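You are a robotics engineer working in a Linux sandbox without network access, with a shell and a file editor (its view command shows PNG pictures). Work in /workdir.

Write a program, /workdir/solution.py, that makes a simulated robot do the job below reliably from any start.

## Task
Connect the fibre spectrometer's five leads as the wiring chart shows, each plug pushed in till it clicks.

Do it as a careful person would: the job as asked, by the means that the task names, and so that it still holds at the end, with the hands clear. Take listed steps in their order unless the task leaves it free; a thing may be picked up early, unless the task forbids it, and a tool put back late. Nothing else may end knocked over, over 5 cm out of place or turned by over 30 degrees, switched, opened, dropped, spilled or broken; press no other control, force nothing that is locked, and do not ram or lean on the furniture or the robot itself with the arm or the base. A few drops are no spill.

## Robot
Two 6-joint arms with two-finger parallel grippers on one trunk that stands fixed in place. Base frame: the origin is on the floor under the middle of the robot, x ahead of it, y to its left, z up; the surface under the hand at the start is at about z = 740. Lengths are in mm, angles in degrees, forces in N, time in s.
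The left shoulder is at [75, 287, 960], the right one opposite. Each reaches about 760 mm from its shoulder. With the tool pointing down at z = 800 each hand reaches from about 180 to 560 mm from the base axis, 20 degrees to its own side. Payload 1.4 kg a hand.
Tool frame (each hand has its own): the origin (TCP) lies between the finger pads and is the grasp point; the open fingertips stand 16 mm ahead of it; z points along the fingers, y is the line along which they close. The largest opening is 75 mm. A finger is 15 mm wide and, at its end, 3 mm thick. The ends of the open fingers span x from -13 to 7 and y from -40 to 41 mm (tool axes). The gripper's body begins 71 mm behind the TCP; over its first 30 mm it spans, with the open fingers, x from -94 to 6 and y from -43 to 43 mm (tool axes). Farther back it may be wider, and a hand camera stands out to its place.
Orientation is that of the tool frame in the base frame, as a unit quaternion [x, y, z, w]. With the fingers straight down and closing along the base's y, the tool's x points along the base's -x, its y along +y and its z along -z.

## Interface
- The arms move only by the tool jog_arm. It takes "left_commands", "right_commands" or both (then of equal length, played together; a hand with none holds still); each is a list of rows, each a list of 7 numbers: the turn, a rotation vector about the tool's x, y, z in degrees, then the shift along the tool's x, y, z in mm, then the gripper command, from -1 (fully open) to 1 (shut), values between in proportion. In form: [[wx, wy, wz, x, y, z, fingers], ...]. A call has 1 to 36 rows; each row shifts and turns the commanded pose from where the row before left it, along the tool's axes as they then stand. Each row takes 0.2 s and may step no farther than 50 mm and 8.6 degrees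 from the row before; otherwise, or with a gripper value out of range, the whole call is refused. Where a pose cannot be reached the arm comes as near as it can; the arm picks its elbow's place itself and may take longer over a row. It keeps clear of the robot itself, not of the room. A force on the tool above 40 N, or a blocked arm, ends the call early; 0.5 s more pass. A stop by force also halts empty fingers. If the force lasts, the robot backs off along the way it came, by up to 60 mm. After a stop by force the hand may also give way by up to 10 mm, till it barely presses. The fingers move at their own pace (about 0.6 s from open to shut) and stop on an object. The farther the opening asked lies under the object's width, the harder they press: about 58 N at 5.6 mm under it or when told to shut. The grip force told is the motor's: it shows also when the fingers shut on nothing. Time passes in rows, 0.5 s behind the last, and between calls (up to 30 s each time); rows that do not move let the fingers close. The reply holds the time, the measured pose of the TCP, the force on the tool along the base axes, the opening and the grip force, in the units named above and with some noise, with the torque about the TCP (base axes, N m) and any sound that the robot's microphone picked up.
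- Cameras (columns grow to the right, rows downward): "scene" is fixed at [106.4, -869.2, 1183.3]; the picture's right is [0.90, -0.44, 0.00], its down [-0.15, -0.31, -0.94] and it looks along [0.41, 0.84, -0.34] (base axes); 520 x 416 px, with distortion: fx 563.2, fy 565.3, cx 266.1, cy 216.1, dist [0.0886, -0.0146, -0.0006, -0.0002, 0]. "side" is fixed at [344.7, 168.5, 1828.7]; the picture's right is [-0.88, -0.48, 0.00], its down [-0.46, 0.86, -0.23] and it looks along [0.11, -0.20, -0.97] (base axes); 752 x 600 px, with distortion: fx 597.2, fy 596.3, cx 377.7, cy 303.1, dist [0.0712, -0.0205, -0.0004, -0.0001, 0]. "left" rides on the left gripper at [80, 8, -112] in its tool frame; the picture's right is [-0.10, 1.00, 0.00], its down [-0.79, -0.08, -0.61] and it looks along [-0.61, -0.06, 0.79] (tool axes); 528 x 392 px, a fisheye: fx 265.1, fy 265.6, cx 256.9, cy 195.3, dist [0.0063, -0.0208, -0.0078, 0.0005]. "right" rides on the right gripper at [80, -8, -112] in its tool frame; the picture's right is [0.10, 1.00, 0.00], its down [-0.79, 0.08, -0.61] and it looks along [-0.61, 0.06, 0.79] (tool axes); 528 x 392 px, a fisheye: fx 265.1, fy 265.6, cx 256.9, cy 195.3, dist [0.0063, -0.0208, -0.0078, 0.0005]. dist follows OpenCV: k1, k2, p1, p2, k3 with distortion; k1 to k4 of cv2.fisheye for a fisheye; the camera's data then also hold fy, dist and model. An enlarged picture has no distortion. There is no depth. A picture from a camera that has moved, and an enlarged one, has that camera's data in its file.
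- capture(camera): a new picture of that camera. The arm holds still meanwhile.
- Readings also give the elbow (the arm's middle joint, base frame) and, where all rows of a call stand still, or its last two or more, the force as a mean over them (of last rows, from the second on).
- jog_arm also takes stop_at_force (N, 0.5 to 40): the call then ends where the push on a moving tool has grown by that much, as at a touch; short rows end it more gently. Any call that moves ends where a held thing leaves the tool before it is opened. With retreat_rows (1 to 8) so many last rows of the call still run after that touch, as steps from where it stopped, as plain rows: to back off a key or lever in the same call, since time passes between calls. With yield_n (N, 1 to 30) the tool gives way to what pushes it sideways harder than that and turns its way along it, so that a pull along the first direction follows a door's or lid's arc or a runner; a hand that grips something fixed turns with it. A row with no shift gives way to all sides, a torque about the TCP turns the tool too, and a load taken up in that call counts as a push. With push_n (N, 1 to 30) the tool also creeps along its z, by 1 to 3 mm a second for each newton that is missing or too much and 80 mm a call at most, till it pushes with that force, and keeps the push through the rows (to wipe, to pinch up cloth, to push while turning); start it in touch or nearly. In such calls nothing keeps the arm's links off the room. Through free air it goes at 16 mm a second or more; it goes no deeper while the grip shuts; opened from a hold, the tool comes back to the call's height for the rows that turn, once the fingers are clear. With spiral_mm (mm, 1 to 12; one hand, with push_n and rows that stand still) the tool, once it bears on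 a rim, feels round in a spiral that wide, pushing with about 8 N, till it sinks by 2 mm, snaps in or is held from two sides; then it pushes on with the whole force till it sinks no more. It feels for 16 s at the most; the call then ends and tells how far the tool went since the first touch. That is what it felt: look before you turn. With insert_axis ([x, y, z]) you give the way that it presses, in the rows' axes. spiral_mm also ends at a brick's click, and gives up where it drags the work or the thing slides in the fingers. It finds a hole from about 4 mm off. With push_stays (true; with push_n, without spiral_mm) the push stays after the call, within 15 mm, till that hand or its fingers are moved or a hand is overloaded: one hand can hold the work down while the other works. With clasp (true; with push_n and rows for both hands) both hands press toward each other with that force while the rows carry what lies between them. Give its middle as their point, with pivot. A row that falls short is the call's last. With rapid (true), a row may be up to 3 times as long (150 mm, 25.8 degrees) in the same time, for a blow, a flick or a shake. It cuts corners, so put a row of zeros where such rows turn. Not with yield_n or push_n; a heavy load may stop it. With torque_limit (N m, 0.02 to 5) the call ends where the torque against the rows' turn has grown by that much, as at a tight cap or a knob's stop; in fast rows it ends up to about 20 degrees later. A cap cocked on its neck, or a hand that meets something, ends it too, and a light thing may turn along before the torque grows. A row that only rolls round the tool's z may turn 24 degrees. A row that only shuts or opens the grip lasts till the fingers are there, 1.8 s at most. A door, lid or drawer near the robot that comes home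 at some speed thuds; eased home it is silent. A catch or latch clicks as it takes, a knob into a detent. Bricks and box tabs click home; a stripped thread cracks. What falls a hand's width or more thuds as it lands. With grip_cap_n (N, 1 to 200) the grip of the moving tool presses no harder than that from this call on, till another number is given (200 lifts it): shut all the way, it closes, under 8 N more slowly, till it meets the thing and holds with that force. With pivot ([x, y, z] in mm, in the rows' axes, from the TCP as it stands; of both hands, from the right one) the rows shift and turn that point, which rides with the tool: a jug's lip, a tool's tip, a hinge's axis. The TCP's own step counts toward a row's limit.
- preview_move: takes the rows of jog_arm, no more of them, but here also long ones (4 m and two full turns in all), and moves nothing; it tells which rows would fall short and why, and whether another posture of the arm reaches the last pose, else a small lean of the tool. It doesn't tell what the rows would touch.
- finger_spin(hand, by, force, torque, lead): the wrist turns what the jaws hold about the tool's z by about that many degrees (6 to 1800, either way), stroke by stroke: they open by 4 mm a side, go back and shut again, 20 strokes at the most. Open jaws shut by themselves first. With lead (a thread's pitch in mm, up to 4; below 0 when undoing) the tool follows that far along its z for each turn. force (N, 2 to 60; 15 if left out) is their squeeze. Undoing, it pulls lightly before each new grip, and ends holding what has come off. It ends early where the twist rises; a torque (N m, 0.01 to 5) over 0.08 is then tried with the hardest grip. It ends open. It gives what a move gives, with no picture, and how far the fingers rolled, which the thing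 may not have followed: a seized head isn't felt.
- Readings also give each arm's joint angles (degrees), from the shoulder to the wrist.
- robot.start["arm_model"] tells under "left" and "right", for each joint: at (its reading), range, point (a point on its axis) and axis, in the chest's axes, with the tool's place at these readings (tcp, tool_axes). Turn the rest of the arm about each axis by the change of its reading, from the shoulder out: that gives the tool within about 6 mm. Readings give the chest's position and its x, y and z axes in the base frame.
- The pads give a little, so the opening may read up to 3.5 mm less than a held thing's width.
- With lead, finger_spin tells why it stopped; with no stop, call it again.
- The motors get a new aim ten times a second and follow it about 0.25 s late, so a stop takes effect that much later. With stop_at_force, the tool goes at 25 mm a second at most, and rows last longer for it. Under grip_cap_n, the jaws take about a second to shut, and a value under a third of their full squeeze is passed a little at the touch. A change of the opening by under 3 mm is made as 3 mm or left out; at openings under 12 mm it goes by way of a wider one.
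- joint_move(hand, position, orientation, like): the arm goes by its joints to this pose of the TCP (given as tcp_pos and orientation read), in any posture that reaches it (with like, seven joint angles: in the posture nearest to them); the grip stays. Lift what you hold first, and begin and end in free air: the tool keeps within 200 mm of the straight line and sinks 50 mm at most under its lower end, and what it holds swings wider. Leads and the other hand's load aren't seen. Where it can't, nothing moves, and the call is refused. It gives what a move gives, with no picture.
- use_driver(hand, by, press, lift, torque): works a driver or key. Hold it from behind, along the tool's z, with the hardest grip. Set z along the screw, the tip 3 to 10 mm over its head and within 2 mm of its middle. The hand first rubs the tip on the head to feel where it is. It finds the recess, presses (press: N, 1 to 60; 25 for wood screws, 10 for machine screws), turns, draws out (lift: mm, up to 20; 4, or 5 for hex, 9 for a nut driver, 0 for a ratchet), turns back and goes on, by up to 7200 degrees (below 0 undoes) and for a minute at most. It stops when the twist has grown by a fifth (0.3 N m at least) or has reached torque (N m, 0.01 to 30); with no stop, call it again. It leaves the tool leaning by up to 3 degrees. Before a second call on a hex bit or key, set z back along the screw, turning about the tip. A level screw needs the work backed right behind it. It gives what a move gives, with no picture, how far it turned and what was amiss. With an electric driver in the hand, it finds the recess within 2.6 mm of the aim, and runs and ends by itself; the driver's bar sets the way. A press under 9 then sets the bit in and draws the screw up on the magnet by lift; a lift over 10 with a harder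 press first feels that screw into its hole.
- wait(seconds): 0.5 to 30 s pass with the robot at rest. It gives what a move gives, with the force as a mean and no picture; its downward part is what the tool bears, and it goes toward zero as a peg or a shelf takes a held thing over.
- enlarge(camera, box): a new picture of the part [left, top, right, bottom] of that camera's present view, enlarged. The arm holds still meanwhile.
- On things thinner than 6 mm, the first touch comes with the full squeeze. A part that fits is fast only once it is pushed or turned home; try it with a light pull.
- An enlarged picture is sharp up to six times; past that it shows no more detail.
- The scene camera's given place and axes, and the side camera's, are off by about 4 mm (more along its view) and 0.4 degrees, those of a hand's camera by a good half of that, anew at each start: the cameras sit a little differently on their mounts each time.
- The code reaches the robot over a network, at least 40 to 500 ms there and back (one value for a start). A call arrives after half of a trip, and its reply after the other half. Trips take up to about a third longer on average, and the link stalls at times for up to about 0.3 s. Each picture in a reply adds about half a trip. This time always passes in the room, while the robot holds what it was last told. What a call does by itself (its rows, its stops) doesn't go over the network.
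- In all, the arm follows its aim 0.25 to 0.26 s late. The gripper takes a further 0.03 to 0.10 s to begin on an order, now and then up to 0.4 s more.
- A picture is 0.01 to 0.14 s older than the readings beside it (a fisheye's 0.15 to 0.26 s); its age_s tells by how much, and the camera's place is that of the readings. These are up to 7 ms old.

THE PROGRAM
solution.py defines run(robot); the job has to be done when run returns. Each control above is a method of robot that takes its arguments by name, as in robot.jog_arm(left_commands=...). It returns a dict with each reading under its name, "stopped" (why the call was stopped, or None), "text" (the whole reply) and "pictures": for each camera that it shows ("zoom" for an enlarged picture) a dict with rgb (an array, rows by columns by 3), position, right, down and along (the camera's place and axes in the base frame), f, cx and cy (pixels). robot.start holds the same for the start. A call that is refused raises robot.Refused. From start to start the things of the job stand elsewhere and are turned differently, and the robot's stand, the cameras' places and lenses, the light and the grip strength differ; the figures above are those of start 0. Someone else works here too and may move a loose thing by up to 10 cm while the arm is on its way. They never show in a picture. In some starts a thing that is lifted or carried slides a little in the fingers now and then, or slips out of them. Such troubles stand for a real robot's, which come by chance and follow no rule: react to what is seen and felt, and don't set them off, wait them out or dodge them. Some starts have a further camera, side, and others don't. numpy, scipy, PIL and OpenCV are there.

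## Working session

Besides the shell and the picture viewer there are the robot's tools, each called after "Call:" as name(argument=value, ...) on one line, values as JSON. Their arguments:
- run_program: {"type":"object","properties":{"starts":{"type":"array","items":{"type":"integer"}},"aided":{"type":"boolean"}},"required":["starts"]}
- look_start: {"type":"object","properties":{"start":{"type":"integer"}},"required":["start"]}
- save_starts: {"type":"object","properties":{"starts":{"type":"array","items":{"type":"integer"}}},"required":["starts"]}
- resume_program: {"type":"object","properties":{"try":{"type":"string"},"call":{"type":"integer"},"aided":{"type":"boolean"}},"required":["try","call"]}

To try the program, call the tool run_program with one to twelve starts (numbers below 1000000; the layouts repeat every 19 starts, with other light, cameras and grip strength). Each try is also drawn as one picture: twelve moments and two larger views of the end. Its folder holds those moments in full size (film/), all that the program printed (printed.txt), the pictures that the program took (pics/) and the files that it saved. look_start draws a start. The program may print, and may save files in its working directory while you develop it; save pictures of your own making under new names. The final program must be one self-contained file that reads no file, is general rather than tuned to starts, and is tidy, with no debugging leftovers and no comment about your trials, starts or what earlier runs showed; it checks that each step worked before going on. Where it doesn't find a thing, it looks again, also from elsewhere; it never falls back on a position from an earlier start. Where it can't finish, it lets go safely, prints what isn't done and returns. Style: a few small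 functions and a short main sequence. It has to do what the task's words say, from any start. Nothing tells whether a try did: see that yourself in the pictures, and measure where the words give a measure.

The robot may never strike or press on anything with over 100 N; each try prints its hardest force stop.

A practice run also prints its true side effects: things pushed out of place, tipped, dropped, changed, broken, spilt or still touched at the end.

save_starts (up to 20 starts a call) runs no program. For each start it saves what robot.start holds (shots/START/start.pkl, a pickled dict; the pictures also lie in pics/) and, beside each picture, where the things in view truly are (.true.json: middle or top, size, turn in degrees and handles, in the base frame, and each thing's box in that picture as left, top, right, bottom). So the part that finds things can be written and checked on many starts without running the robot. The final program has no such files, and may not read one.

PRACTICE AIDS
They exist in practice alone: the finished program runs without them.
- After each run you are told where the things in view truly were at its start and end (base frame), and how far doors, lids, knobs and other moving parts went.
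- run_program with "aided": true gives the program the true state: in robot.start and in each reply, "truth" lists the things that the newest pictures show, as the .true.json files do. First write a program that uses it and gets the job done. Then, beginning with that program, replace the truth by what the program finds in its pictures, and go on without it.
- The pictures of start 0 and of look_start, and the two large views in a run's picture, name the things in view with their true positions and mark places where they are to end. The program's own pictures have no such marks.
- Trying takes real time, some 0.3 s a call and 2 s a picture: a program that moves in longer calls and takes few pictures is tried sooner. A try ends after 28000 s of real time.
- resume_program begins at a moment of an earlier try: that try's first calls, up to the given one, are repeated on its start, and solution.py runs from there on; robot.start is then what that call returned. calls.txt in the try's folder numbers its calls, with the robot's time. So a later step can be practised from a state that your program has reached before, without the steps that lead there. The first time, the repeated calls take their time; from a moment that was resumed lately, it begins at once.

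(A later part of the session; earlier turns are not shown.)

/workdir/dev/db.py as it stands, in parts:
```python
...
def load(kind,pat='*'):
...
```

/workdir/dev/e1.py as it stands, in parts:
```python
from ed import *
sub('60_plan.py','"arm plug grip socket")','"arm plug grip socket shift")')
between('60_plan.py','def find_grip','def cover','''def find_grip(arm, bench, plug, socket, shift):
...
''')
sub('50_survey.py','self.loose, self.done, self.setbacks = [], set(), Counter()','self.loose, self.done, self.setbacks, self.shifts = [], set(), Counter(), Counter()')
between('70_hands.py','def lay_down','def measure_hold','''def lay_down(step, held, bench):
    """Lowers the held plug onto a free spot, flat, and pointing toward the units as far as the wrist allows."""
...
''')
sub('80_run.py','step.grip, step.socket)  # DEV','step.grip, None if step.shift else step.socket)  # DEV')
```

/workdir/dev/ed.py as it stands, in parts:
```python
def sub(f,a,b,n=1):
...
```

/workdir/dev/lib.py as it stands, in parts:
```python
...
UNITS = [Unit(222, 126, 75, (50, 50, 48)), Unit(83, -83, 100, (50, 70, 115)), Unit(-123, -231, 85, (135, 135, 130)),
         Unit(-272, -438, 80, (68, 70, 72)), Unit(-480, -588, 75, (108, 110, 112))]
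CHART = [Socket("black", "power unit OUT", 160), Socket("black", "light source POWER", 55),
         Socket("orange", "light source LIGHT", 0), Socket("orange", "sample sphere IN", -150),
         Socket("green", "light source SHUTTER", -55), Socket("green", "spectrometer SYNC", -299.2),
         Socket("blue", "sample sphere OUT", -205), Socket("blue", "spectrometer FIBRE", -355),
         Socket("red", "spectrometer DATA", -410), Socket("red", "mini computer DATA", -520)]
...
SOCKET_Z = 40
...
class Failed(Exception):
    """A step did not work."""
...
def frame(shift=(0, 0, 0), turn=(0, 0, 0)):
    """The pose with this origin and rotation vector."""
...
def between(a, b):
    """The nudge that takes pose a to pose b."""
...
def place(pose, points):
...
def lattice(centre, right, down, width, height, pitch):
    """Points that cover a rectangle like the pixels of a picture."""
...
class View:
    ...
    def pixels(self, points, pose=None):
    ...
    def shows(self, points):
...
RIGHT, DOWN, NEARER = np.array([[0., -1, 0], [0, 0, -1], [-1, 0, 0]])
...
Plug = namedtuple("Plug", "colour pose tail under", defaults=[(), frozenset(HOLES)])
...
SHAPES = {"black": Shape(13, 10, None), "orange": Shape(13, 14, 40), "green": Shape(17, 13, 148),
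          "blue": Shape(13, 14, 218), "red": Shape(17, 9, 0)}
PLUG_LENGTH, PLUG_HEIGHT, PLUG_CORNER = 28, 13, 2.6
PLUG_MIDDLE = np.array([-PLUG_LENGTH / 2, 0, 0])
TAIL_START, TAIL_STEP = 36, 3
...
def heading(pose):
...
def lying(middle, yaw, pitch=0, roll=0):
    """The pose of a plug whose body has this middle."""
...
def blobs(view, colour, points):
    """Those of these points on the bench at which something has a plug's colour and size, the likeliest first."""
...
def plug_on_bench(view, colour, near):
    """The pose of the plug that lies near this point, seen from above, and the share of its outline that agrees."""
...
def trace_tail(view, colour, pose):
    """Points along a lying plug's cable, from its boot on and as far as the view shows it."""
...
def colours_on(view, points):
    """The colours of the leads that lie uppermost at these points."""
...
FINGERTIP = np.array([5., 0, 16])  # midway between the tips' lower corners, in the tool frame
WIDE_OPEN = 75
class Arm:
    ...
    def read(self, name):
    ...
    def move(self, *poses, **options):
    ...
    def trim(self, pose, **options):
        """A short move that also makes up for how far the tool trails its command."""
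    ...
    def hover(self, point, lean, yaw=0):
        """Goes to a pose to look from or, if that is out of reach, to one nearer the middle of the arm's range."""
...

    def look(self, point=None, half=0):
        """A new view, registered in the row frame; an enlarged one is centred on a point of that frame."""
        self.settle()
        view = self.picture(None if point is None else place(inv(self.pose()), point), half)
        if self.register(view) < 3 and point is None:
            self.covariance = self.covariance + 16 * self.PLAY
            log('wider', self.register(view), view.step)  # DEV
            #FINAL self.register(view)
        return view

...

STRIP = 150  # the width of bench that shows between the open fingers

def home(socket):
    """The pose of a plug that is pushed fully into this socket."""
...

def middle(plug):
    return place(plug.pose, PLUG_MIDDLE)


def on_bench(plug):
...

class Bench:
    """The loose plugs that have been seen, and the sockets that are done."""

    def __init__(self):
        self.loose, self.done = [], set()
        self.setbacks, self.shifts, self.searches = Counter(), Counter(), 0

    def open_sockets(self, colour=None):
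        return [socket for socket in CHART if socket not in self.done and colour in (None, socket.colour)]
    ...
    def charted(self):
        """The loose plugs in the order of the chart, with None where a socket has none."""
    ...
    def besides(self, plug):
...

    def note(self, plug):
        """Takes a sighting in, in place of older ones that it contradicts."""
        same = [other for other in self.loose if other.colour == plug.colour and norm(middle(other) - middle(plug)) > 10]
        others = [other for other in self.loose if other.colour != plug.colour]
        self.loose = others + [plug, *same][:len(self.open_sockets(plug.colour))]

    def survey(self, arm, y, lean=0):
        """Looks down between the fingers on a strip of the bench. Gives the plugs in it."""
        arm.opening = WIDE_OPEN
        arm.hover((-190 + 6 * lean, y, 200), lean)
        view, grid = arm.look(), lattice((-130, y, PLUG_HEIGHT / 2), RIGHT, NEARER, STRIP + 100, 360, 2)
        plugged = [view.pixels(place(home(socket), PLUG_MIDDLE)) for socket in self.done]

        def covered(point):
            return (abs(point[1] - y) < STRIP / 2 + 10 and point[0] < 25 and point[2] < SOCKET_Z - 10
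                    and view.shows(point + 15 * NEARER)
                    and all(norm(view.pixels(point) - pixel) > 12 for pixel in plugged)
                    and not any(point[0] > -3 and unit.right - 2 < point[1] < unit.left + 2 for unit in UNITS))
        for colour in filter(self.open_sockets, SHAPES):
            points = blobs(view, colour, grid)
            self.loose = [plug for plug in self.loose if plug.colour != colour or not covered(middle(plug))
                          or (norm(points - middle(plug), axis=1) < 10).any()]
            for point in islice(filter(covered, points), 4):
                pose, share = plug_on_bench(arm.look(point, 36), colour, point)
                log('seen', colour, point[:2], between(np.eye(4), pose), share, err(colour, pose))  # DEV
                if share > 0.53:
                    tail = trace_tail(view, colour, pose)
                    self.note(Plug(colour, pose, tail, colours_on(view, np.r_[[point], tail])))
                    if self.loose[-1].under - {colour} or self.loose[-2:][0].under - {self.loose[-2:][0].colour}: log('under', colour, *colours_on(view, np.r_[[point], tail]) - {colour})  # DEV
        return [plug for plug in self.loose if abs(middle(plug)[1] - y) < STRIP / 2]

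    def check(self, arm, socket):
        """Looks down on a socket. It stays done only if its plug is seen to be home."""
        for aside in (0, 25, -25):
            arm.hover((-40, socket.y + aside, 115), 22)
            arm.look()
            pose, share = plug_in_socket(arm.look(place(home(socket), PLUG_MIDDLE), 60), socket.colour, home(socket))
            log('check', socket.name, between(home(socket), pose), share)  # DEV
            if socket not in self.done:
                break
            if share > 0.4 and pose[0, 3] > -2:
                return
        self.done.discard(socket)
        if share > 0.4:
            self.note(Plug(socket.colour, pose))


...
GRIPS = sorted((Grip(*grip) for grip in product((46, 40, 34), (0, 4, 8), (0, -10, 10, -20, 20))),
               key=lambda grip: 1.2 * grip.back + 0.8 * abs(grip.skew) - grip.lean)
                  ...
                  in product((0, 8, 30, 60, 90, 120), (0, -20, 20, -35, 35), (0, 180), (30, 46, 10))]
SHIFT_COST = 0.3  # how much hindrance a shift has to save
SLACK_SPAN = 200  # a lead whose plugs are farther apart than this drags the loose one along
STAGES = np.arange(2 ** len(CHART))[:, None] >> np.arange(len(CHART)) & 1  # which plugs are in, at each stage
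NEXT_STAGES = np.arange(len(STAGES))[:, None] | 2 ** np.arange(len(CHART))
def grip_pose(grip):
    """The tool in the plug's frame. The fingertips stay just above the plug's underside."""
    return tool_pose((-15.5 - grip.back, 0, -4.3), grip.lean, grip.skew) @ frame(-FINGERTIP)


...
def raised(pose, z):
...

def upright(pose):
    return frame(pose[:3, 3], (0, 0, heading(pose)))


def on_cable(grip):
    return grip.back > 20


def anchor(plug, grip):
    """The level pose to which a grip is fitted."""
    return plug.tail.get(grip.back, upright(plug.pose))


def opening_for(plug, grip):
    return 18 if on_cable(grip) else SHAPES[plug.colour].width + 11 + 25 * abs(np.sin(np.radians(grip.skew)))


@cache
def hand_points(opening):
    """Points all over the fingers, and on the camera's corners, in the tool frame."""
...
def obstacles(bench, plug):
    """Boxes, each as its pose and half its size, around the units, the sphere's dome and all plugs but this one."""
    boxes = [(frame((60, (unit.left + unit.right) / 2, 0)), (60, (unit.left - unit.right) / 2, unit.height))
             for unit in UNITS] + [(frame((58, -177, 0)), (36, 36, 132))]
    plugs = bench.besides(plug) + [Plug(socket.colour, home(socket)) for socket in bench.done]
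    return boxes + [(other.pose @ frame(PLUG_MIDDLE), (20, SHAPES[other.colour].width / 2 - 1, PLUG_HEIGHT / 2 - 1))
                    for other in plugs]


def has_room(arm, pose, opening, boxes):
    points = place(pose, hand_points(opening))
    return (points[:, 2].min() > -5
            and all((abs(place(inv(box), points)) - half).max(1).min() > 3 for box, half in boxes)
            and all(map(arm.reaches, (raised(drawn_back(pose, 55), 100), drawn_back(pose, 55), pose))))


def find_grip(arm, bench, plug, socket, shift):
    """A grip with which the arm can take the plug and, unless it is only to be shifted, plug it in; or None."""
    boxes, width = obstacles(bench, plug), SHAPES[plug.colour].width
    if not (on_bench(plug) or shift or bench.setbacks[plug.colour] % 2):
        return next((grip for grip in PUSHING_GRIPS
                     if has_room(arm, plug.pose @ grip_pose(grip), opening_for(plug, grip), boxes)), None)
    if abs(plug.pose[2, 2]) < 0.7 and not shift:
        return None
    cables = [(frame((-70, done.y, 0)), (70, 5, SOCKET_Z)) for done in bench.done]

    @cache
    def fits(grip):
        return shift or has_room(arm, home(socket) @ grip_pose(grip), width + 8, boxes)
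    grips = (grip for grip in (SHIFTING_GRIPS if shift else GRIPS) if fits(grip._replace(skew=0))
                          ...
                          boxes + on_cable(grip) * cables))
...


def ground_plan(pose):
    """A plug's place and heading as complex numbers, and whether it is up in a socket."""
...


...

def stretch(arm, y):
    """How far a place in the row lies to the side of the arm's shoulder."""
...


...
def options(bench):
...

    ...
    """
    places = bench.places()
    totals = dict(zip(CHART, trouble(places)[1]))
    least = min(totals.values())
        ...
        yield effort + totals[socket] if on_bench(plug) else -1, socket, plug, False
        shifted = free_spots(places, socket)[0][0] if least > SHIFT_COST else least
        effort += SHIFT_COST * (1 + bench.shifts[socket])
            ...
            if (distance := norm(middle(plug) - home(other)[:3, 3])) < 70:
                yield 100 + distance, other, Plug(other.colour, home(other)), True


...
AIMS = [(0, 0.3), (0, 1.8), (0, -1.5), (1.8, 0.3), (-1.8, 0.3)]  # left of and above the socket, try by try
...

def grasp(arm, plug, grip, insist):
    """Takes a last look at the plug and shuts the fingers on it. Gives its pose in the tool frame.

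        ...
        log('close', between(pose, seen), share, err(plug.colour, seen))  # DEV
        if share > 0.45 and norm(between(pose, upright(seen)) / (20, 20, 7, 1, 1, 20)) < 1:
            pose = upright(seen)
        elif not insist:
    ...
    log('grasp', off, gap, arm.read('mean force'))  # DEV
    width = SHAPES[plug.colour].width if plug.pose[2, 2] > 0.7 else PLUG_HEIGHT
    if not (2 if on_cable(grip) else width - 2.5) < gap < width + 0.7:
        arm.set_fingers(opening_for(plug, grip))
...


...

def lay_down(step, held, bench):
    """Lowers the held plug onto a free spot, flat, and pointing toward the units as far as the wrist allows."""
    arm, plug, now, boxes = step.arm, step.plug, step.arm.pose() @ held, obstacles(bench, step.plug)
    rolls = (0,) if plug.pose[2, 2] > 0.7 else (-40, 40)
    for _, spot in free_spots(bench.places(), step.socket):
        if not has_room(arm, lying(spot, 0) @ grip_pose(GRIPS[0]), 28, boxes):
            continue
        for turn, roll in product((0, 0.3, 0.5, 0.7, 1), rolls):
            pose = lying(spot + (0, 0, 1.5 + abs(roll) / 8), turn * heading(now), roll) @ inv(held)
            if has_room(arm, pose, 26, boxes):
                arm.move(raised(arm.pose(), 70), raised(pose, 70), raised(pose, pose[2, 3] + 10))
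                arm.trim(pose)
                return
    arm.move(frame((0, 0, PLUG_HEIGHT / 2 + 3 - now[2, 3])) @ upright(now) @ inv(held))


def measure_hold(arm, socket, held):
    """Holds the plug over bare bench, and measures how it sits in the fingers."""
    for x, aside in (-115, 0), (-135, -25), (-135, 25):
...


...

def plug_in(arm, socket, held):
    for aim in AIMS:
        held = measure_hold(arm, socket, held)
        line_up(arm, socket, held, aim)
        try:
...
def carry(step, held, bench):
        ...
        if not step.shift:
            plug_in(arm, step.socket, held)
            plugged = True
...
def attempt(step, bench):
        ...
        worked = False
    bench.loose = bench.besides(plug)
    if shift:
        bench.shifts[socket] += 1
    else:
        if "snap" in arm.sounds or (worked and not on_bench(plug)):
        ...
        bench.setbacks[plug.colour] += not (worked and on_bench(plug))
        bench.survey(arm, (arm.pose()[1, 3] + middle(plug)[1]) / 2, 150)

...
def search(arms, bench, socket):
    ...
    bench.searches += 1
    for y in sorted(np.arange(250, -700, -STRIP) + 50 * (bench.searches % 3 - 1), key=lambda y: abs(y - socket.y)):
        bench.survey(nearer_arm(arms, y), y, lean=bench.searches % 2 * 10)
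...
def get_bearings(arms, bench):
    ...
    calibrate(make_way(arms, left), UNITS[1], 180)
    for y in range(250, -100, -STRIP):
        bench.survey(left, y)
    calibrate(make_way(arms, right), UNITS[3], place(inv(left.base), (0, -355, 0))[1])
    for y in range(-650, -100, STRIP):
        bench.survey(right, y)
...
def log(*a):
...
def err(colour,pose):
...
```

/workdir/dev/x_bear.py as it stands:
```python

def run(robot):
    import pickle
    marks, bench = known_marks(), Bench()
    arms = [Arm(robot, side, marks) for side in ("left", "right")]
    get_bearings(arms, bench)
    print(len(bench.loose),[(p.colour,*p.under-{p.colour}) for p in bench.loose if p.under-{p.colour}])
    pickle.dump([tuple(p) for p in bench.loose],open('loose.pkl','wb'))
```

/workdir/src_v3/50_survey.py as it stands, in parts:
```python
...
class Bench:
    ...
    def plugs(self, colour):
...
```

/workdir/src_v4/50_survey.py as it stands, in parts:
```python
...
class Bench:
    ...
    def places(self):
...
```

View /workdir/view/a.jpg

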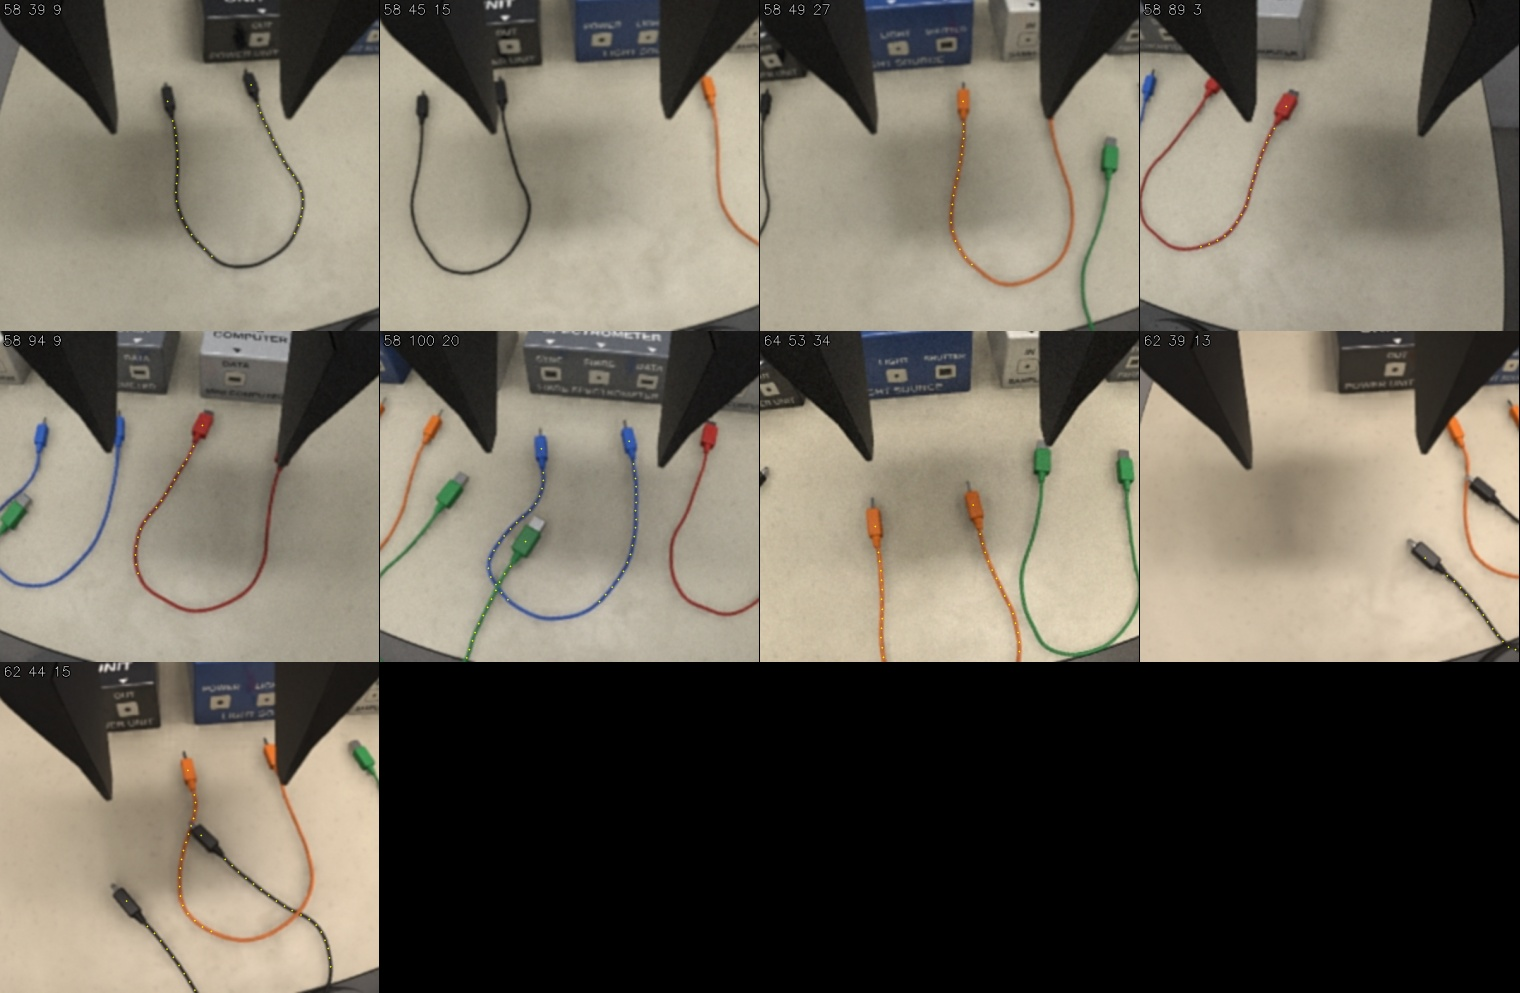

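```bash
cd /workdir/dev; python3 - <<'E'
from ed import *
f='50_survey.py'
sub(f,'STRIP = 150','STRIP = 125')
between(f,'''    def survey(''','''    def check(''','''    def survey(self, arm, y, lean=0):
        """Looks down between the fingers on a strip of the bench. Gives the plugs in it."""
        arm.opening = WIDE_OPEN
        arm.hover((-190 + 6 * lean, y, 200), lean)
        view, grid = arm.look(), lattice((-130, y, PLUG_HEIGHT / 2), RIGHT, NEARER, 2 * STRIP + 60, 360, 2)
        plugged = [view.pixels(place(home(socket), PLUG_MIDDLE)) for socket in self.done]

        def covered(point):
            return (abs(point[1] - y) < STRIP and point[0] < 25 and point[2] < SOCKET_Z - 10
                    and view.shows(point + 15 * NEARER) and not arm.hides(view.pixels(point))
                    and all(norm(view.pixels(point) - pixel) > 12 for pixel in plugged)
                    and not any(point[0] > -3 and unit.right - 2 < point[1] < unit.left + 2 for unit in UNITS))
        for colour in filter(self.open_sockets, SHAPES):
            points = blobs(view, colour, grid)
            self.loose = [plug for plug in self.loose if plug.colour != colour or not covered(middle(plug))
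                          or (norm(points - middle(plug), axis=1) < 10).any()]
            for point in islice(filter(covered, points), 4):
                pose, share = plug_on_bench(arm.look(point, 36), colour, point)
                log('seen', colour, point[:2], between(np.eye(4), pose), share, err(colour, pose))  # DEV
                if share > 0.53:
                    tail = trace_tail(view, colour, pose)
                    self.note(Plug(colour, pose, tail, colours_on(view, np.r_[[point], tail]) - {colour}))
        return [plug for plug in self.loose if covered(middle(plug))]

''')
sub(f,'''    def note(self, plug):''','''    def take(self, plug):
        """Forgets a plug that has been moved. From now on its lead may lie on any other."""
        self.loose = [overlaid(other, plug.colour) for other in self.besides(plug)]

    def note(self, plug):''')
sub(f,'''class Bench:''','''def overlaid(plug, colour):
    return plug and plug._replace(under=plug.under | {colour})


class Bench:''')
f='40_arm.py'
sub(f,'''    def look(self''','''    def hides(self, pixel):
        """Whether a pixel of the whole picture is on or close to one of the wide open fingers."""
        tips = self.lens.pixels(place(self.seat, FINGERTIP + np.outer((0.5, -0.5), WIDE_OPEN * RIGHT)), self.mount)
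        return pixel[1] > tips[:, 1].mean() - 20 and not tips[0, 0] + 13 < pixel[0] < tips[1, 0] - 13

    def look(self''')
f='80_run.py'
sub(f,'range(250, -100, -STRIP)','range(250, -200, -STRIP)')
sub(f,'range(-650, -100, STRIP)','range(-625, -200, STRIP)')
sub(f,'+ 50 * (bench.searches','+ 40 * (bench.searches')
f='60_plan.py'
between(f,'def upright(','def on_cable(','''def graspable(pose):
    """A plug's pose as the fingers follow it: level, unless its tail is propped up or it leans on an edge."""
    yaw, pitch, roll = Rotation.from_matrix(pose[:3, :3]).as_euler("ZYX", degrees=True)
    roll = np.clip(roll, -25, 25) * (20 < abs(roll) < 55)
    return lying(place(pose, PLUG_MIDDLE) + (0, 0, abs(roll) / 10), yaw, pitch * (pitch > 10), roll)


''')
between(f,'def anchor(','def opening_for(','''def anchor(plug, grip):
    """The pose to which a grip is fitted; for one on the cable, that of a plug in line with the cable there."""
    back = grip.back + GRIP_PLACE
    at = int(back - TAIL_START) // TAIL_STEP
    if not 0 < at < len(plug.tail) - 1:
        return graspable(plug.pose)
    x, y, _ = plug.tail[at - 1] - plug.tail[at + 1]
    return frame(plug.tail[at], (0, 0, np.degrees(np.arctan2(y, x)))) @ frame((back, 0, 2.5))


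''')
sub(f,'-15.5 - grip.back','-GRIP_PLACE - grip.back')
sub(f,'SHIFT_COST = 0.3','GRIP_PLACE = 15.5  # how far behind the front of a plug the fingertips like to be\nSHIFT_COST = 0.3')
sub(f,'def has_room(arm, pose, opening, boxes):','def has_room(arm, pose, opening, boxes, margin=3):')
sub(f,'.max(1).min() > 3 for','.max(1).min() > margin for')
sub(f,'''    if abs(plug.pose[2, 2]) < 0.7 and not shift:
        return None
''','')
between(f,'def ground_plan(','def stretch(','''def course(plug, mate):
    """Half a lead from this plug on, as complex numbers on the bench: as it was seen, or else as it would fall."""
    (way, start), (end_way, end) = ((1, 1j) @ each.pose[:2, ::3] for each in (plug, mate))
    if len(plug.tail):
        return *(start - np.arange(0, TAIL_START, 6) * way), *(plug.tail[::2] @ (1, 1j, 0))
    reach, t = 960 - abs(end - start), np.linspace(0, 0.55, 35)
    return tuple((1 - t) ** 2 * ((1 + 2 * t) * start - t * reach * way)
                 + t ** 2 * ((3 - 2 * t) * end - (1 - t) * reach * end_way))


@cache
def hindrance(own, other, hanging):
    """How much one half lead is in the way at another's plug, and how close to that plug they cross; 1 at most."""
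    gaps, backs = abs(np.subtract.outer(own, other)).min(1), np.r_[0, abs(np.diff(own)).cumsum()]
    close = np.interp(gaps, (15, 52) if hanging else (10, 30), (1, 0)) * np.interp(backs, (50, 130), (1, 0))
    return close.max() ** 2, (np.interp(gaps, (10, 25), (1, 0)) * np.interp(backs, (130, 240), (1, 0))).max()


def snag(plug, own, goal, other, theirs):
    """How much another plug's half lead hinders taking this one to a goal.

    If that lead lies on this one and the plug has to pass over it, the two wind round each other.
    """
    close, crossing = hindrance(own, theirs, not on_bench(other))
    passes = (theirs[0].imag - own[0].imag) * (theirs[0].imag - goal) < 0
    return close + crossing * (passes and other.colour in plug.under)


def states(plugs):
    """For each socket: its plug as it is now, and as it will be when it is in."""
    return [(plug or seated(socket), seated(socket)) for socket, plug in zip(CHART, plugs)]


def trouble(plugs):
    """For each socket, how much its loose plug is hindered now, and the least hindrance in all if it goes in first."""
    ends, cost = states(plugs), np.where(STAGES, np.inf, 0)
    courses = [[[course(end, mate) for mate in ends[i ^ 1]] for end in ends[i]] for i in range(len(CHART))]
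    loose = [i for i, plug in enumerate(plugs) if plug]
    for i in loose:
        span = norm((ends[i][1].pose - ends[i ^ 1][0].pose)[:2, 3])
        cost[:, i] += (1 - STAGES[:, i ^ 1]) * max(span - SLACK_SPAN, 0) / 1000
        for j in set(range(len(CHART))) - {i}:
            later = overlaid(plugs[i], CHART[j].colour) if plugs[j] else plugs[i]
            table = np.array([[snag(plug, courses[i][0][0], CHART[i].y, end, theirs) for theirs in both]
                              for plug, end, both in zip((plugs[i], later), ends[j], courses[j])])
            cost[:, i] += table[STAGES[:, j], STAGES[:, j ^ 1]]
    cost[-1], total, now = 0, cost, len(STAGES) - 1 - sum(2 ** i for i in loose)
    for _ in loose:
        total = cost + total.min(1)[NEXT_STAGES]
    return np.nan_to_num(cost[now], posinf=0), total[now]


def free_spots(plugs, socket):
    """Spots on which to lay this socket's plug down, each with the trouble in all by way of it; the best first."""
    i, ends, spots = CHART.index(socket), [now for now, _ in states(plugs)], []
    here, mate, before = middle(ends[i]), middle(ends[i ^ 1]), trouble(plugs)[0]
    courses = [course(end, ends[j ^ 1]) for j, end in enumerate(ends)]
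    after = [overlaid(plug, socket.colour) for plug in plugs]
    for spot in lattice((-100, (socket.y + here[1]) / 2, PLUG_HEIGHT / 2), NEARER, RIGHT, 80, 240, 20).reshape(-1, 3):
        after[i] = plugs[i]._replace(pose=lying(spot, 0), tail=())
        now, total = trouble(after)
        moving = sum(snag(ends[i], courses[i], spot[1], ends[j], courses[j]) for j in set(range(len(CHART))) - {i})
        crossed = (spot[1] - mate[1]) * (-1) ** i < 45
        spots.append((moving + total.min() + sum(now - before) + before[i] + crossed + norm(spot - here) / 600
                      + max(norm(spot - mate) - SLACK_SPAN, 0) / 200, spot))
    return sorted(spots, key=lambda spot: spot[0])


''')
sub(f,'''    places = bench.places()
    totals = dict(zip(CHART, trouble(places)[1]))''','''    plugs = bench.charted()
    totals = dict(zip(CHART, trouble(plugs)[1]))''')
sub(f,'free_spots(places, socket)[0][0]','free_spots(plugs, socket)[0][0]')
sub(f,'Plug(other.colour, home(other))','seated(other)')
sub(f,'[Plug(socket.colour, home(socket)) for socket in bench.done]','list(map(seated, bench.done))')
sub(f,'bench.places()','bench.charted()')
sub('50_survey.py','def middle(plug):','''def seated(socket):
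    return Plug(socket.colour, home(socket))


def middle(plug):''')
f='70_hands.py'
sub(f,'''        if share > 0.45 and norm(between(pose, upright(seen)) / (20, 20, 7, 1, 1, 20)) < 1:
            pose = upright(seen)''','''        if share > 0.45 and norm(between(pose, graspable(seen)) / (20, 20, 7, 90, 90, 20)) < 1:
            pose = graspable(seen)''')
sub(f,'''    width = SHAPES[plug.colour].width if plug.pose[2, 2] > 0.7 else PLUG_HEIGHT
    if not (2 if on_cable(grip) else width - 2.5) < gap < width + 0.7:''','''    widths = SHAPES[plug.colour].width, PLUG_HEIGHT
    if not any((2 if on_cable(grip) else width - 2.5) < gap < width + 0.7 for width in widths):''')
sub(f,'def grasp(','''def sideways(arm, colour):
    """Whether the fingers hold a flat plug by its broad faces, so that it can't go in."""
    return arm.read("finger_gap") < SHAPES[colour].width - 3


def grasp(''')
between(f,'def lay_down(','def measure_hold(','''def lay_down(step, held, bench):
    """Lowers the held plug onto a free spot, flat, and pointing toward the units as far as the wrist allows."""
    arm, colour, now, boxes = step.arm, step.plug.colour, step.arm.pose() @ held, obstacles(bench, step.plug)
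    rolls = np.multiply((55, 40), (-1) ** bench.setbacks[colour]) if sideways(arm, colour) else (0,)
    for _, spot in free_spots(bench.charted(), step.socket):
        if not has_room(arm, lying(spot, 0) @ grip_pose(GRIPS[0]), 28, boxes):
            continue
        for turn, roll in product((0, 0.3, 0.5, 0.7, 1), rolls):
            pose = lying(spot + (0, 0, 1.5 + abs(roll) / 8), turn * heading(now), 0, roll) @ inv(held)
            if has_room(arm, pose, 26, boxes):
                log('lay', spot, turn, roll)  # DEV
                arm.move(raised(arm.pose(), 70), raised(pose, 70), raised(pose, pose[2, 3] + 10))
                arm.trim(pose)
                return
    arm.move(lying((*place(now, PLUG_MIDDLE)[:2], PLUG_HEIGHT / 2 + 3), heading(now)) @ inv(held))


''')
sub(f,'''def plug_in(arm, socket, held):
    for aim in AIMS:
        held = measure_hold(arm, socket, held)
''','''def plug_in(arm, socket, held, boxes):
    if sideways(arm, socket.colour):
        raise Failed(f"the {socket.colour} plug is not flat in the fingers")
    for aim in AIMS:
        held = measure_hold(arm, socket, held)
        if not has_room(arm, home(socket) @ inv(held), SHAPES[socket.colour].width, boxes, margin=0):
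            raise Failed(f"the {socket.colour} plug sits askew in the fingers")
''')
sub(f,'plug_in(arm, step.socket, held)','plug_in(arm, step.socket, held, obstacles(bench, step.plug))')
sub(f,'''    bench.loose = bench.besides(plug)
    if shift:
        bench.shifts[socket] += 1
    else:''','''    bench.take(plug)
    y = (arm.pose() @ frame((0, 0, 50)))[1, 3]
    if shift:
        bench.shifts[socket] += 1
        worked &= bench.shifts[socket] < 3
    else:''')
sub(f,'bench.survey(arm, (arm.pose()[1, 3] + middle(plug)[1]) / 2, 150)','bench.survey(arm, y)')
E
python3 build.py x_bear.py; python3 lint.py; python3 - <<'E'
from db import *
from lib import *
for k in ('plug_close_up','plug_on_bench'):
  for e in load(k):
    a=Rotation.from_matrix(e['pose'][:3,:3]).as_euler('ZYX',degrees=True)
    if e['share']>.53 and (a[1]>7 or abs(a[2])>15) and not(e['run'][-2:] in('39','41','52') and e['n']>600): print(k,e['run'][-2:],e['n'],e['colour'],a.round(),round(e['share'],2))
E
```

```text
unused []
plug_close_up 39 363 blue [-1.  8.  0.] 0.86
plug_close_up 40 244 blue [19. 10.  0.] 0.87
plug_close_up 48 585 black [83.  8.  0.] 1.0
plug_close_up 50 588 black [51. 10.  0.] 0.92
plug_on_bench 39 358 blue [-1.  8.  1.] 1.0
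plug_on_bench 39 570 green [-86.  -9.  78.] 0.87
plug_on_bench 40 234 blue [17.  9. -1.] 0.99
plug_on_bench 40 239 blue [18. 11.  1.] 1.0
plug_on_bench 41 40 black [20. -3. 17.] 0.77
plug_on_bench 43 39 black [39. -2. 18.] 0.88
plug_on_bench 43 720 black [51.  2. 18.] 0.85
plug_on_bench 50 580 black [50. 10. -2.] 0.81
plug_on_bench 50 584 black [51. 10. -2.] 0.84
plug_on_bench 52 365 blue [18.  9.  1.] 1.0
```

Call:
run_program(starts=[58,67,68,69,70,71,72,73,74,75])

```text
start 58: the program ran to its end; ended at 138 s after 122 calls; force stops 0; side effects: none; picture: runs/025_start58/film.png
truly, at the start (base frame, mm): power lead middle [393.0, 442.0, 743.0]; black plug middle [504.0, 504.0, 746.0], turned -83.0 degrees; black plug middle [516.0, 409.0, 746.0], turned -83.0 degrees; fibre lead middle [376.0, 132.0, 743.0]; orange plug middle [501.0, 166.0, 746.0], turned -96.0 degrees; orange plug middle [490.0, 71.0, 746.0], turned -96.0 degrees; shutter lead middle [280.0, 21.0, 742.0]; green plug middle [409.0, 20.0, 746.0], turned -112.0 degrees; green plug middle [373.0, -69.0, 747.0], turned -112.0 degrees; fibre lead middle [372.0, -108.0, 743.0]; blue plug middle [477.0, -65.0, 746.0], turned -77.0 degrees; blue plug middle [498.0, -158.0, 746.0], turned -77.0 degrees; data lead middle [384.0, -268.0, 743.0]; red plug middle [510.0, -253.0, 746.0], turned -106.0 degrees; red plug middle [484.0, -346.0, 746.0], turned -106.0 degrees
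truly, at the end (base frame, mm): power lead middle [393.0, 442.0, 743.0]; black plug middle [504.0, 504.0, 746.0], turned -83.0 degrees; black plug middle [516.0, 409.0, 746.0], turned -83.0 degrees; fibre lead middle [376.0, 132.0, 743.0]; orange plug middle [501.0, 166.0, 746.0], turned -96.0 degrees; orange plug middle [490.0, 71.0, 746.0], turned -96.0 degrees; shutter lead middle [280.0, 21.0, 742.0]; green plug middle [409.0, 20.0, 746.0], turned -112.0 degrees; green plug middle [373.0, -69.0, 747.0], turned -112.0 degrees; fibre lead middle [372.0, -108.0, 743.0]; blue plug middle [477.0, -65.0, 746.0], turned -77.0 degrees; blue plug middle [498.0, -158.0, 746.0], turned -77.0 degrees; data lead middle [384.0, -268.0, 743.0]; red plug middle [510.0, -253.0, 746.0], turned -106.0 degrees; red plug middle [484.0, -346.0, 746.0], turned -106.0 degrees
10 [('blue', 'green')]

start 67: the program ran to its end; ended at 115 s after 125 calls; force stops 0; side effects: none; picture: runs/025_start67/film.png
truly, at the start (base frame, mm): power lead middle [395.0, 266.0, 743.0]; black plug middle [458.0, 376.0, 746.0], turned -52.0 degrees; black plug middle [517.0, 301.0, 746.0], turned -52.0 degrees; fibre lead middle [341.0, 192.0, 743.0]; orange plug middle [443.0, 271.0, 746.0], turned -74.0 degrees; orange plug middle [469.0, 179.0, 746.0], turned -74.0 degrees; shutter lead middle [420.0, 80.0, 743.0]; green plug middle [549.0, 84.0, 746.0], turned -110.0 degrees; green plug middle [517.0, -6.0, 746.0], turned -110.0 degrees; fibre lead middle [393.0, -53.0, 743.0]; blue plug middle [519.0, -83.0, 746.0], turned -125.0 degrees; blue plug middle [464.0, -162.0, 746.0], turned -125.0 degrees; data lead middle [312.0, -291.0, 743.0]; red plug middle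 [424.0, -232.0, 746.0], turned -84.0 degrees; red plug middle [433.0, -327.0, 746.0], turned -84.0 degrees
truly, at the end (base frame, mm): power lead middle [395.0, 266.0, 743.0]; black plug middle [458.0, 376.0, 746.0], turned -52.0 degrees; black plug middle [517.0, 301.0, 746.0], turned -52.0 degrees; fibre lead middle [341.0, 192.0, 743.0]; orange plug middle [443.0, 271.0, 746.0], turned -74.0 degrees; orange plug middle [469.0, 179.0, 746.0], turned -74.0 degrees; shutter lead middle [420.0, 80.0, 743.0]; green plug middle [549.0, 84.0, 746.0], turned -110.0 degrees; green plug middle [517.0, -6.0, 746.0], turned -110.0 degrees; fibre lead middle [393.0, -53.0, 743.0]; blue plug middle [519.0, -83.0, 746.0], turned -125.0 degrees; blue plug middle [464.0, -162.0, 746.0], turned -125.0 degrees; data lead middle [312.0, -291.0, 743.0]; red plug middle [424.0, -232.0, 746.0], turned -84.0 degrees; red plug middle [433.0, -327.0, 746.0], turned -84.0 degrees; wiring chart middle [811.0, -72.0, 916.0], turned -91.0 degrees
10 []

start 68: the program ran to its end; ended at 140 s after 122 calls; force stops 0; side effects: none; picture: runs/025_start68/film.png
truly, at the start (base frame, mm): power lead middle [322.0, 303.0, 743.0]; black plug middle [384.0, 414.0, 746.0], turned -51.0 degrees; black plug middle [444.0, 339.0, 746.0], turned -51.0 degrees; fibre lead middle [283.0, 133.0, 743.0]; orange plug middle [409.0, 104.0, 746.0], turned -125.0 degrees; orange plug middle [354.0, 25.0, 746.0], turned -125.0 degrees; shutter lead middle [239.0, -71.0, 743.0]; green plug middle [361.0, -28.0, 746.0], turned -92.0 degrees; green plug middle [357.0, -124.0, 746.0], turned -92.0 degrees; fibre lead middle [292.0, -118.0, 743.0]; blue plug middle [416.0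, -82.0, 746.0], turned -96.0 degrees; blue plug middle [407.0, -177.0, 746.0], turned -96.0 degrees; data lead middle [339.0, -426.0, 743.0]; red plug middle [421.0, -329.0, 746.0], turned -62.0 degrees; red plug middle [465.0, -414.0, 746.0], turned -62.0 degrees
truly, at the end (base frame, mm): power lead middle [322.0, 303.0, 743.0]; black plug middle [384.0, 414.0, 746.0], turned -51.0 degrees; black plug middle [444.0, 339.0, 746.0], turned -51.0 degrees; fibre lead middle [283.0, 133.0, 743.0]; orange plug middle [409.0, 104.0, 746.0], turned -125.0 degrees; orange plug middle [354.0, 25.0, 746.0], turned -125.0 degrees; shutter lead middle [239.0, -71.0, 743.0]; green plug middle [361.0, -28.0, 746.0], turned -92.0 degrees; green plug middle [357.0, -124.0, 746.0], turned -92.0 degrees; fibre lead middle [292.0, -118.0, 743.0]; blue plug middle [416.0, -82.0, 746.0], turned -96.0 degrees; blue plug middle [407.0, -177.0, 746.0], turned -96.0 degrees; data lead middle [339.0, -426.0, 743.0]; red plug middle [421.0, -329.0, 746.0], turned -62.0 degrees; red plug middle [465.0, -414.0, 746.0], turned -62.0 degrees
10 []

start 69: the program ran to its end; ended at 127 s after 114 calls; force stops 0; side effects: none; picture: runs/025_start69/film.png
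truly, at the start (base frame, mm): power lead middle [331.0, 383.0, 743.0]; black plug middle [419.0, 473.0, 746.0], turned -64.0 degrees; black plug middle [459.0, 386.0, 746.0], turned -70.0 degrees; fibre lead middle [358.0, 285.0, 743.0]; orange plug middle [486.0, 297.0, 746.0], turned -101.0 degrees; orange plug middle [460.0, 206.0, 746.0], turned -106.0 degrees; shutter lead middle [351.0, 99.0, 743.0]; green plug middle [473.0, 142.0, 746.0], turned -92.0 degrees; green plug middle [469.0, 46.0, 746.0], turned -92.0 degrees; fibre lead middle [350.0, -39.0, 743.0]; blue plug middle [479.0, -45.0, 746.0], turned -114.0 degrees; blue plug middle [440.0, -132.0, 746.0], turned -114.0 degrees; data lead middle [404.0, -229.0, 743.0]; red plug middle [529.0, -210.0, 746.0], turned -103.0 degrees; red plug middle [507.0, -303.0, 746.0], turned -103.0 degrees
truly, at the end (base frame, mm): power lead middle [331.0, 383.0, 743.0]; black plug middle [419.0, 473.0, 746.0], turned -64.0 degrees; black plug middle [459.0, 386.0, 746.0], turned -70.0 degrees; fibre lead middle [358.0, 285.0, 743.0]; orange plug middle [486.0, 297.0, 746.0], turned -101.0 degrees; orange plug middle [460.0, 206.0, 746.0], turned -106.0 degrees; shutter lead middle [351.0, 99.0, 743.0]; green plug middle [473.0, 142.0, 746.0], turned -92.0 degrees; green plug middle [469.0, 46.0, 746.0], turned -92.0 degrees; fibre lead middle [350.0, -39.0, 743.0]; blue plug middle [479.0, -45.0, 746.0], turned -114.0 degrees; blue plug middle [440.0, -132.0, 746.0], turned -114.0 degrees; data lead middle [404.0, -229.0, 743.0]; red plug middle [529.0, -210.0, 746.0], turned -103.0 degrees; red plug middle [507.0, -303.0, 746.0], turned -103.0 degrees
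10 [('black', 'orange')]

start 70: the program ran to its end; ended at 123 s after 120 calls; force stops 0; side effects: none; picture: runs/025_start70/film.png
truly, at the start (base frame, mm): power lead middle [290.0, 398.0, 743.0]; black plug middle [417.0, 384.0, 746.0], turned -118.0 degrees; black plug middle [371.0, 300.0, 746.0], turned -118.0 degrees; fibre lead middle [331.0, 201.0, 743.0]; orange plug middle [459.0, 224.0, 746.0], turned -102.0 degrees; orange plug middle [439.0, 130.0, 746.0], turned -102.0 degrees; shutter lead middle [308.0, -34.0, 743.0]; green plug middle [406.0, 49.0, 746.0], turned -72.0 degrees; green plug middle [436.0, -42.0, 746.0], turned -72.0 degrees; fibre lead middle [336.0, -173.0, 743.0]; blue plug middle [462.0, -144.0, 746.0], turned -99.0 degrees; blue plug middle [448.0, -239.0, 746.0], turned -99.0 degrees; data lead middle [333.0, -317.0, 743.0]; red plug middle [457.0, -292.0, 746.0], turned -101.0 degrees; red plug middle [439.0, -386.0, 746.0], turned -101.0 degrees
truly, at the end (base frame, mm): power lead middle [290.0, 398.0, 743.0]; black plug middle [417.0, 384.0, 746.0], turned -118.0 degrees; black plug middle [371.0, 300.0, 746.0], turned -118.0 degrees; fibre lead middle [331.0, 201.0, 743.0]; orange plug middle [459.0, 224.0, 746.0], turned -102.0 degrees; orange plug middle [439.0, 130.0, 746.0], turned -102.0 degrees; shutter lead middle [308.0, -34.0, 743.0]; green plug middle [406.0, 49.0, 746.0], turned -72.0 degrees; green plug middle [436.0, -42.0, 746.0], turned -72.0 degrees; fibre lead middle [336.0, -173.0, 743.0]; blue plug middle [462.0, -144.0, 746.0], turned -99.0 degrees; blue plug middle [448.0, -239.0, 746.0], turned -99.0 degrees; data lead middle [333.0, -317.0, 743.0]; red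 plug middle [457.0, -292.0, 746.0], turned -101.0 degrees; red plug middle [439.0, -386.0, 746.0], turned -101.0 degrees
10 []

start 71: the program ran to its end; ended at 126 s after 124 calls; force stops 0; side effects: none; picture: runs/025_start71/film.png
truly, at the start (base frame, mm): power lead middle [381.0, 499.0, 743.0]; black plug middle [508.0, 496.0, 746.0], turned -113.0 degrees; black plug middle [470.0, 408.0, 746.0], turned -113.0 degrees; fibre lead middle [351.0, 212.0, 743.0]; orange plug middle [475.0, 248.0, 746.0], turned -95.0 degrees; orange plug middle [466.0, 153.0, 746.0], turned -95.0 degrees; shutter lead middle [291.0, 33.0, 743.0]; green plug middle [383.0, 126.0, 746.0], turned -67.0 degrees; green plug middle [419.0, 35.0, 746.0], turned -66.0 degrees; fibre lead middle [337.0, -73.0, 743.0]; blue plug middle [446.0, -6.0, 746.0], turned -83.0 degrees; blue plug middle [464.0, -101.0, 746.0], turned -82.0 degrees; data lead middle [339.0, -237.0, 743.0]; red plug middle [458.0, -192.0, 746.0], turned -92.0 degrees; red plug middle [455.0, -288.0, 746.0], turned -92.0 degrees
truly, at the end (base frame, mm): power lead middle [381.0, 499.0, 743.0]; black plug middle [508.0, 496.0, 746.0], turned -113.0 degrees; black plug middle [470.0, 408.0, 746.0], turned -113.0 degrees; fibre lead middle [351.0, 212.0, 743.0]; orange plug middle [475.0, 248.0, 746.0], turned -95.0 degrees; orange plug middle [466.0, 153.0, 746.0], turned -95.0 degrees; shutter lead middle [291.0, 33.0, 743.0]; green plug middle [383.0, 126.0, 746.0], turned -67.0 degrees; green plug middle [419.0, 35.0, 746.0], turned -66.0 degrees; fibre lead middle [337.0, -73.0, 743.0]; blue plug middle [446.0, -6.0, 746.0], turned -83.0 degrees; blue plug middle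 [464.0, -101.0, 746.0], turned -82.0 degrees; data lead middle [339.0, -237.0, 743.0]; red plug middle [458.0, -192.0, 746.0], turned -92.0 degrees; red plug middle [455.0, -288.0, 746.0], turned -92.0 degrees
10 [('green', 'blue'), ('blue', 'green')]

start 72: the program ran to its end; ended at 152 s after 149 calls; force stops 0; side effects: none; picture: runs/025_start72/film.png
truly, at the start (base frame, mm): power lead middle [294.0, 145.0, 743.0]; black plug middle [414.0, 187.0, 746.0], turned -93.0 degrees; black plug middle [409.0, 92.0, 746.0], turned -93.0 degrees; fibre lead middle [286.0, -31.0, 743.0]; orange plug middle [385.0, 52.0, 746.0], turned -72.0 degrees; orange plug middle [415.0, -40.0, 746.0], turned -72.0 degrees; shutter lead middle [258.0, -105.0, 744.0]; green plug middle [345.0, -14.0, 746.0], turned -65.0 degrees; green plug middle [389.0, -98.0, 746.0], turned -66.0 degrees; fibre lead middle [308.0, -200.0, 743.0]; blue plug middle [427.0, -155.0, 746.0], turned -88.0 degrees; blue plug middle [429.0, -251.0, 746.0], turned -89.0 degrees; data lead middle [265.0, -386.0, 743.0]; red plug middle [392.0, -375.0, 746.0], turned -107.0 degrees; red plug middle [363.0, -467.0, 746.0], turned -107.0 degrees
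truly, at the end (base frame, mm): power lead middle [294.0, 145.0, 743.0]; black plug middle [414.0, 187.0, 746.0], turned -93.0 degrees; black plug middle [409.0, 92.0, 746.0], turned -93.0 degrees; fibre lead middle [286.0, -31.0, 743.0]; orange plug middle [385.0, 52.0, 746.0], turned -72.0 degrees; orange plug middle [415.0, -40.0, 746.0], turned -72.0 degrees; shutter lead middle [258.0, -105.0, 744.0]; green plug middle [345.0, -14.0, 746.0], turned -65.0 degrees; green plug middle [389.0, -98.0, 746.0], turned -66.0 degrees; fibre lead middle [308.0, -200.0, 743.0]; blue plug middle [427.0, -155.0, 746.0], turned -88.0 degrees; blue plug middle [429.0, -251.0, 746.0], turned -89.0 degrees; data lead middle [265.0, -386.0, 743.0]; red plug middle [392.0, -375.0, 746.0], turned -107.0 degrees; red plug middle [363.0, -467.0, 746.0], turned -107.0 degrees
10 [('green', 'blue', 'black'), ('blue', 'green')]

start 73: the program ran to its end; ended at 164 s after 119 calls; force stops 0; side effects: none; picture: runs/025_start73/film.png
truly, at the start (base frame, mm): power lead middle [263.0, 419.0, 741.0]; black plug middle [389.0, 434.0, 746.0], turned -106.0 degrees; black plug middle [363.0, 341.0, 746.0], turned -106.0 degrees; fibre lead middle [283.0, 254.0, 742.0]; orange plug middle [410.0, 280.0, 746.0], turned -100.0 degrees; orange plug middle [393.0, 185.0, 746.0], turned -100.0 degrees; shutter lead middle [314.0, 25.0, 743.0]; green plug middle [444.0, 7.0, 746.0], turned -120.0 degrees; green plug middle [392.0, -76.0, 746.0], turned -116.0 degrees; fibre lead middle [372.0, -69.0, 743.0]; blue plug middle [501.0, -62.0, 746.0], turned -109.0 degrees; blue plug middle [471.0, -153.0, 746.0], turned -109.0 degrees; data lead middle [394.0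, -337.0, 743.0]; red plug middle [494.0, -259.0, 746.0], turned -74.0 degrees; red plug middle [520.0, -351.0, 746.0], turned -74.0 degrees
truly, at the end (base frame, mm): power lead middle [263.0, 419.0, 741.0]; black plug middle [389.0, 434.0, 746.0], turned -106.0 degrees; black plug middle [363.0, 341.0, 746.0], turned -106.0 degrees; fibre lead middle [283.0, 254.0, 742.0]; orange plug middle [410.0, 280.0, 746.0], turned -100.0 degrees; orange plug middle [393.0, 185.0, 746.0], turned -100.0 degrees; shutter lead middle [314.0, 25.0, 743.0]; green plug middle [444.0, 7.0, 746.0], turned -120.0 degrees; green plug middle [392.0, -76.0, 746.0], turned -116.0 degrees; fibre lead middle [372.0, -69.0, 743.0]; blue plug middle [501.0, -62.0, 746.0], turned -109.0 degrees; blue plug middle [471.0, -153.0, 746.0], turned -109.0 degrees; data lead middle [394.0, -337.0, 743.0]; red plug middle [494.0, -259.0, 746.0], turned -74.0 degrees; red plug middle [520.0, -351.0, 746.0], turned -74.0 degrees
10 []

start 74: the program ran to its end; ended at 138 s after 118 calls; force stops 0; side effects: none; picture: runs/025_start74/film.png
truly, at the start (base frame, mm): power lead middle [312.0, 390.0, 743.0]; black plug middle [438.0, 369.0, 746.0], turned -122.0 degrees; black plug middle [387.0, 287.0, 746.0], turned -122.0 degrees; fibre lead middle [302.0, 70.0, 743.0]; orange plug middle [371.0, 182.0, 746.0], turned -53.0 degrees; orange plug middle [426.0, 102.0, 746.0], turned -52.0 degrees; shutter lead middle [381.0, 27.0, 743.0]; green plug middle [510.0, 18.0, 746.0], turned -115.0 degrees; green plug middle [468.0, -69.0, 746.0], turned -115.0 degrees; fibre lead middle [334.0, -194.0, 743.0]; blue plug middle [462.0, -175.0, 746.0], turned -103.0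 degrees; blue plug middle [440.0, -268.0, 746.0], turned -103.0 degrees; data lead middle [406.0, -350.0, 743.0]; red plug middle [532.0, -360.0, 746.0], turned -117.0 degrees; red plug middle [489.0, -446.0, 746.0], turned -117.0 degrees
truly, at the end (base frame, mm): power lead middle [312.0, 390.0, 743.0]; black plug middle [438.0, 369.0, 746.0], turned -122.0 degrees; black plug middle [387.0, 287.0, 746.0], turned -122.0 degrees; fibre lead middle [302.0, 70.0, 743.0]; orange plug middle [371.0, 182.0, 746.0], turned -53.0 degrees; orange plug middle [426.0, 102.0, 746.0], turned -52.0 degrees; shutter lead middle [381.0, 27.0, 743.0]; green plug middle [510.0, 18.0, 746.0], turned -115.0 degrees; green plug middle [468.0, -69.0, 746.0], turned -115.0 degrees; fibre lead middle [334.0, -194.0, 743.0]; blue plug middle [462.0, -175.0, 746.0], turned -103.0 degrees; blue plug middle [440.0, -268.0, 746.0], turned -103.0 degrees; data lead middle [406.0, -350.0, 743.0]; red plug middle [532.0, -360.0, 746.0], turned -117.0 degrees; red plug middle [489.0, -446.0, 746.0], turned -117.0 degrees
10 [('green', 'orange'), ('green', 'orange')]

start 75: the program ran to its end; ended at 125 s after 122 calls; force stops 0; side effects: none; picture: runs/025_start75/film.png
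truly, at the start (base frame, mm): power lead middle [308.0, 297.0, 743.0]; black plug middle [418.0, 360.0, 746.0], turned -82.0 degrees; black plug middle [431.0, 265.0, 746.0], turned -82.0 degrees; fibre lead middle [255.0, 79.0, 742.0]; orange plug middle [362.0, 151.0, 746.0], turned -78.0 degrees; orange plug middle [382.0, 57.0, 746.0], turned -78.0 degrees; shutter lead middle [310.0, 0.0, 743.0]; green plug middle [439.0, 0.0, 746.0], turned -112.0 degrees; green plug middle [403.0, -89.0, 746.0], turned -112.0 degrees; fibre lead middle [364.0, -91.0, 743.0]; blue plug middle [488.0, -53.0, 746.0], turned -95.0 degrees; blue plug middle [480.0, -149.0, 746.0], turned -95.0 degrees; data lead middle [337.0, -420.0, 743.0]; red plug middle [434.0, -338.0, 746.0], turned -72.0 degrees; red plug middle [463.0, -429.0, 746.0], turned -72.0 degrees
truly, at the end (base frame, mm): power lead middle [308.0, 297.0, 743.0]; black plug middle [418.0, 360.0, 746.0], turned -82.0 degrees; black plug middle [431.0, 265.0, 746.0], turned -82.0 degrees; fibre lead middle [255.0, 79.0, 742.0]; orange plug middle [362.0, 151.0, 746.0], turned -78.0 degrees; orange plug middle [382.0, 57.0, 746.0], turned -78.0 degrees; shutter lead middle [310.0, 0.0, 743.0]; green plug middle [439.0, 0.0, 746.0], turned -112.0 degrees; green plug middle [403.0, -89.0, 746.0], turned -112.0 degrees; fibre lead middle [364.0, -91.0, 743.0]; blue plug middle [488.0, -53.0, 746.0], turned -95.0 degrees; blue plug middle [480.0, -149.0, 746.0], turned -95.0 degrees; data lead middle [337.0, -420.0, 743.0]; red plug middle [434.0, -338.0, 746.0], turned -72.0 degrees; red plug middle [463.0, -429.0, 746.0], turned -72.0 degrees
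10 [('green', 'blue'), ('green', 'orange')]
```

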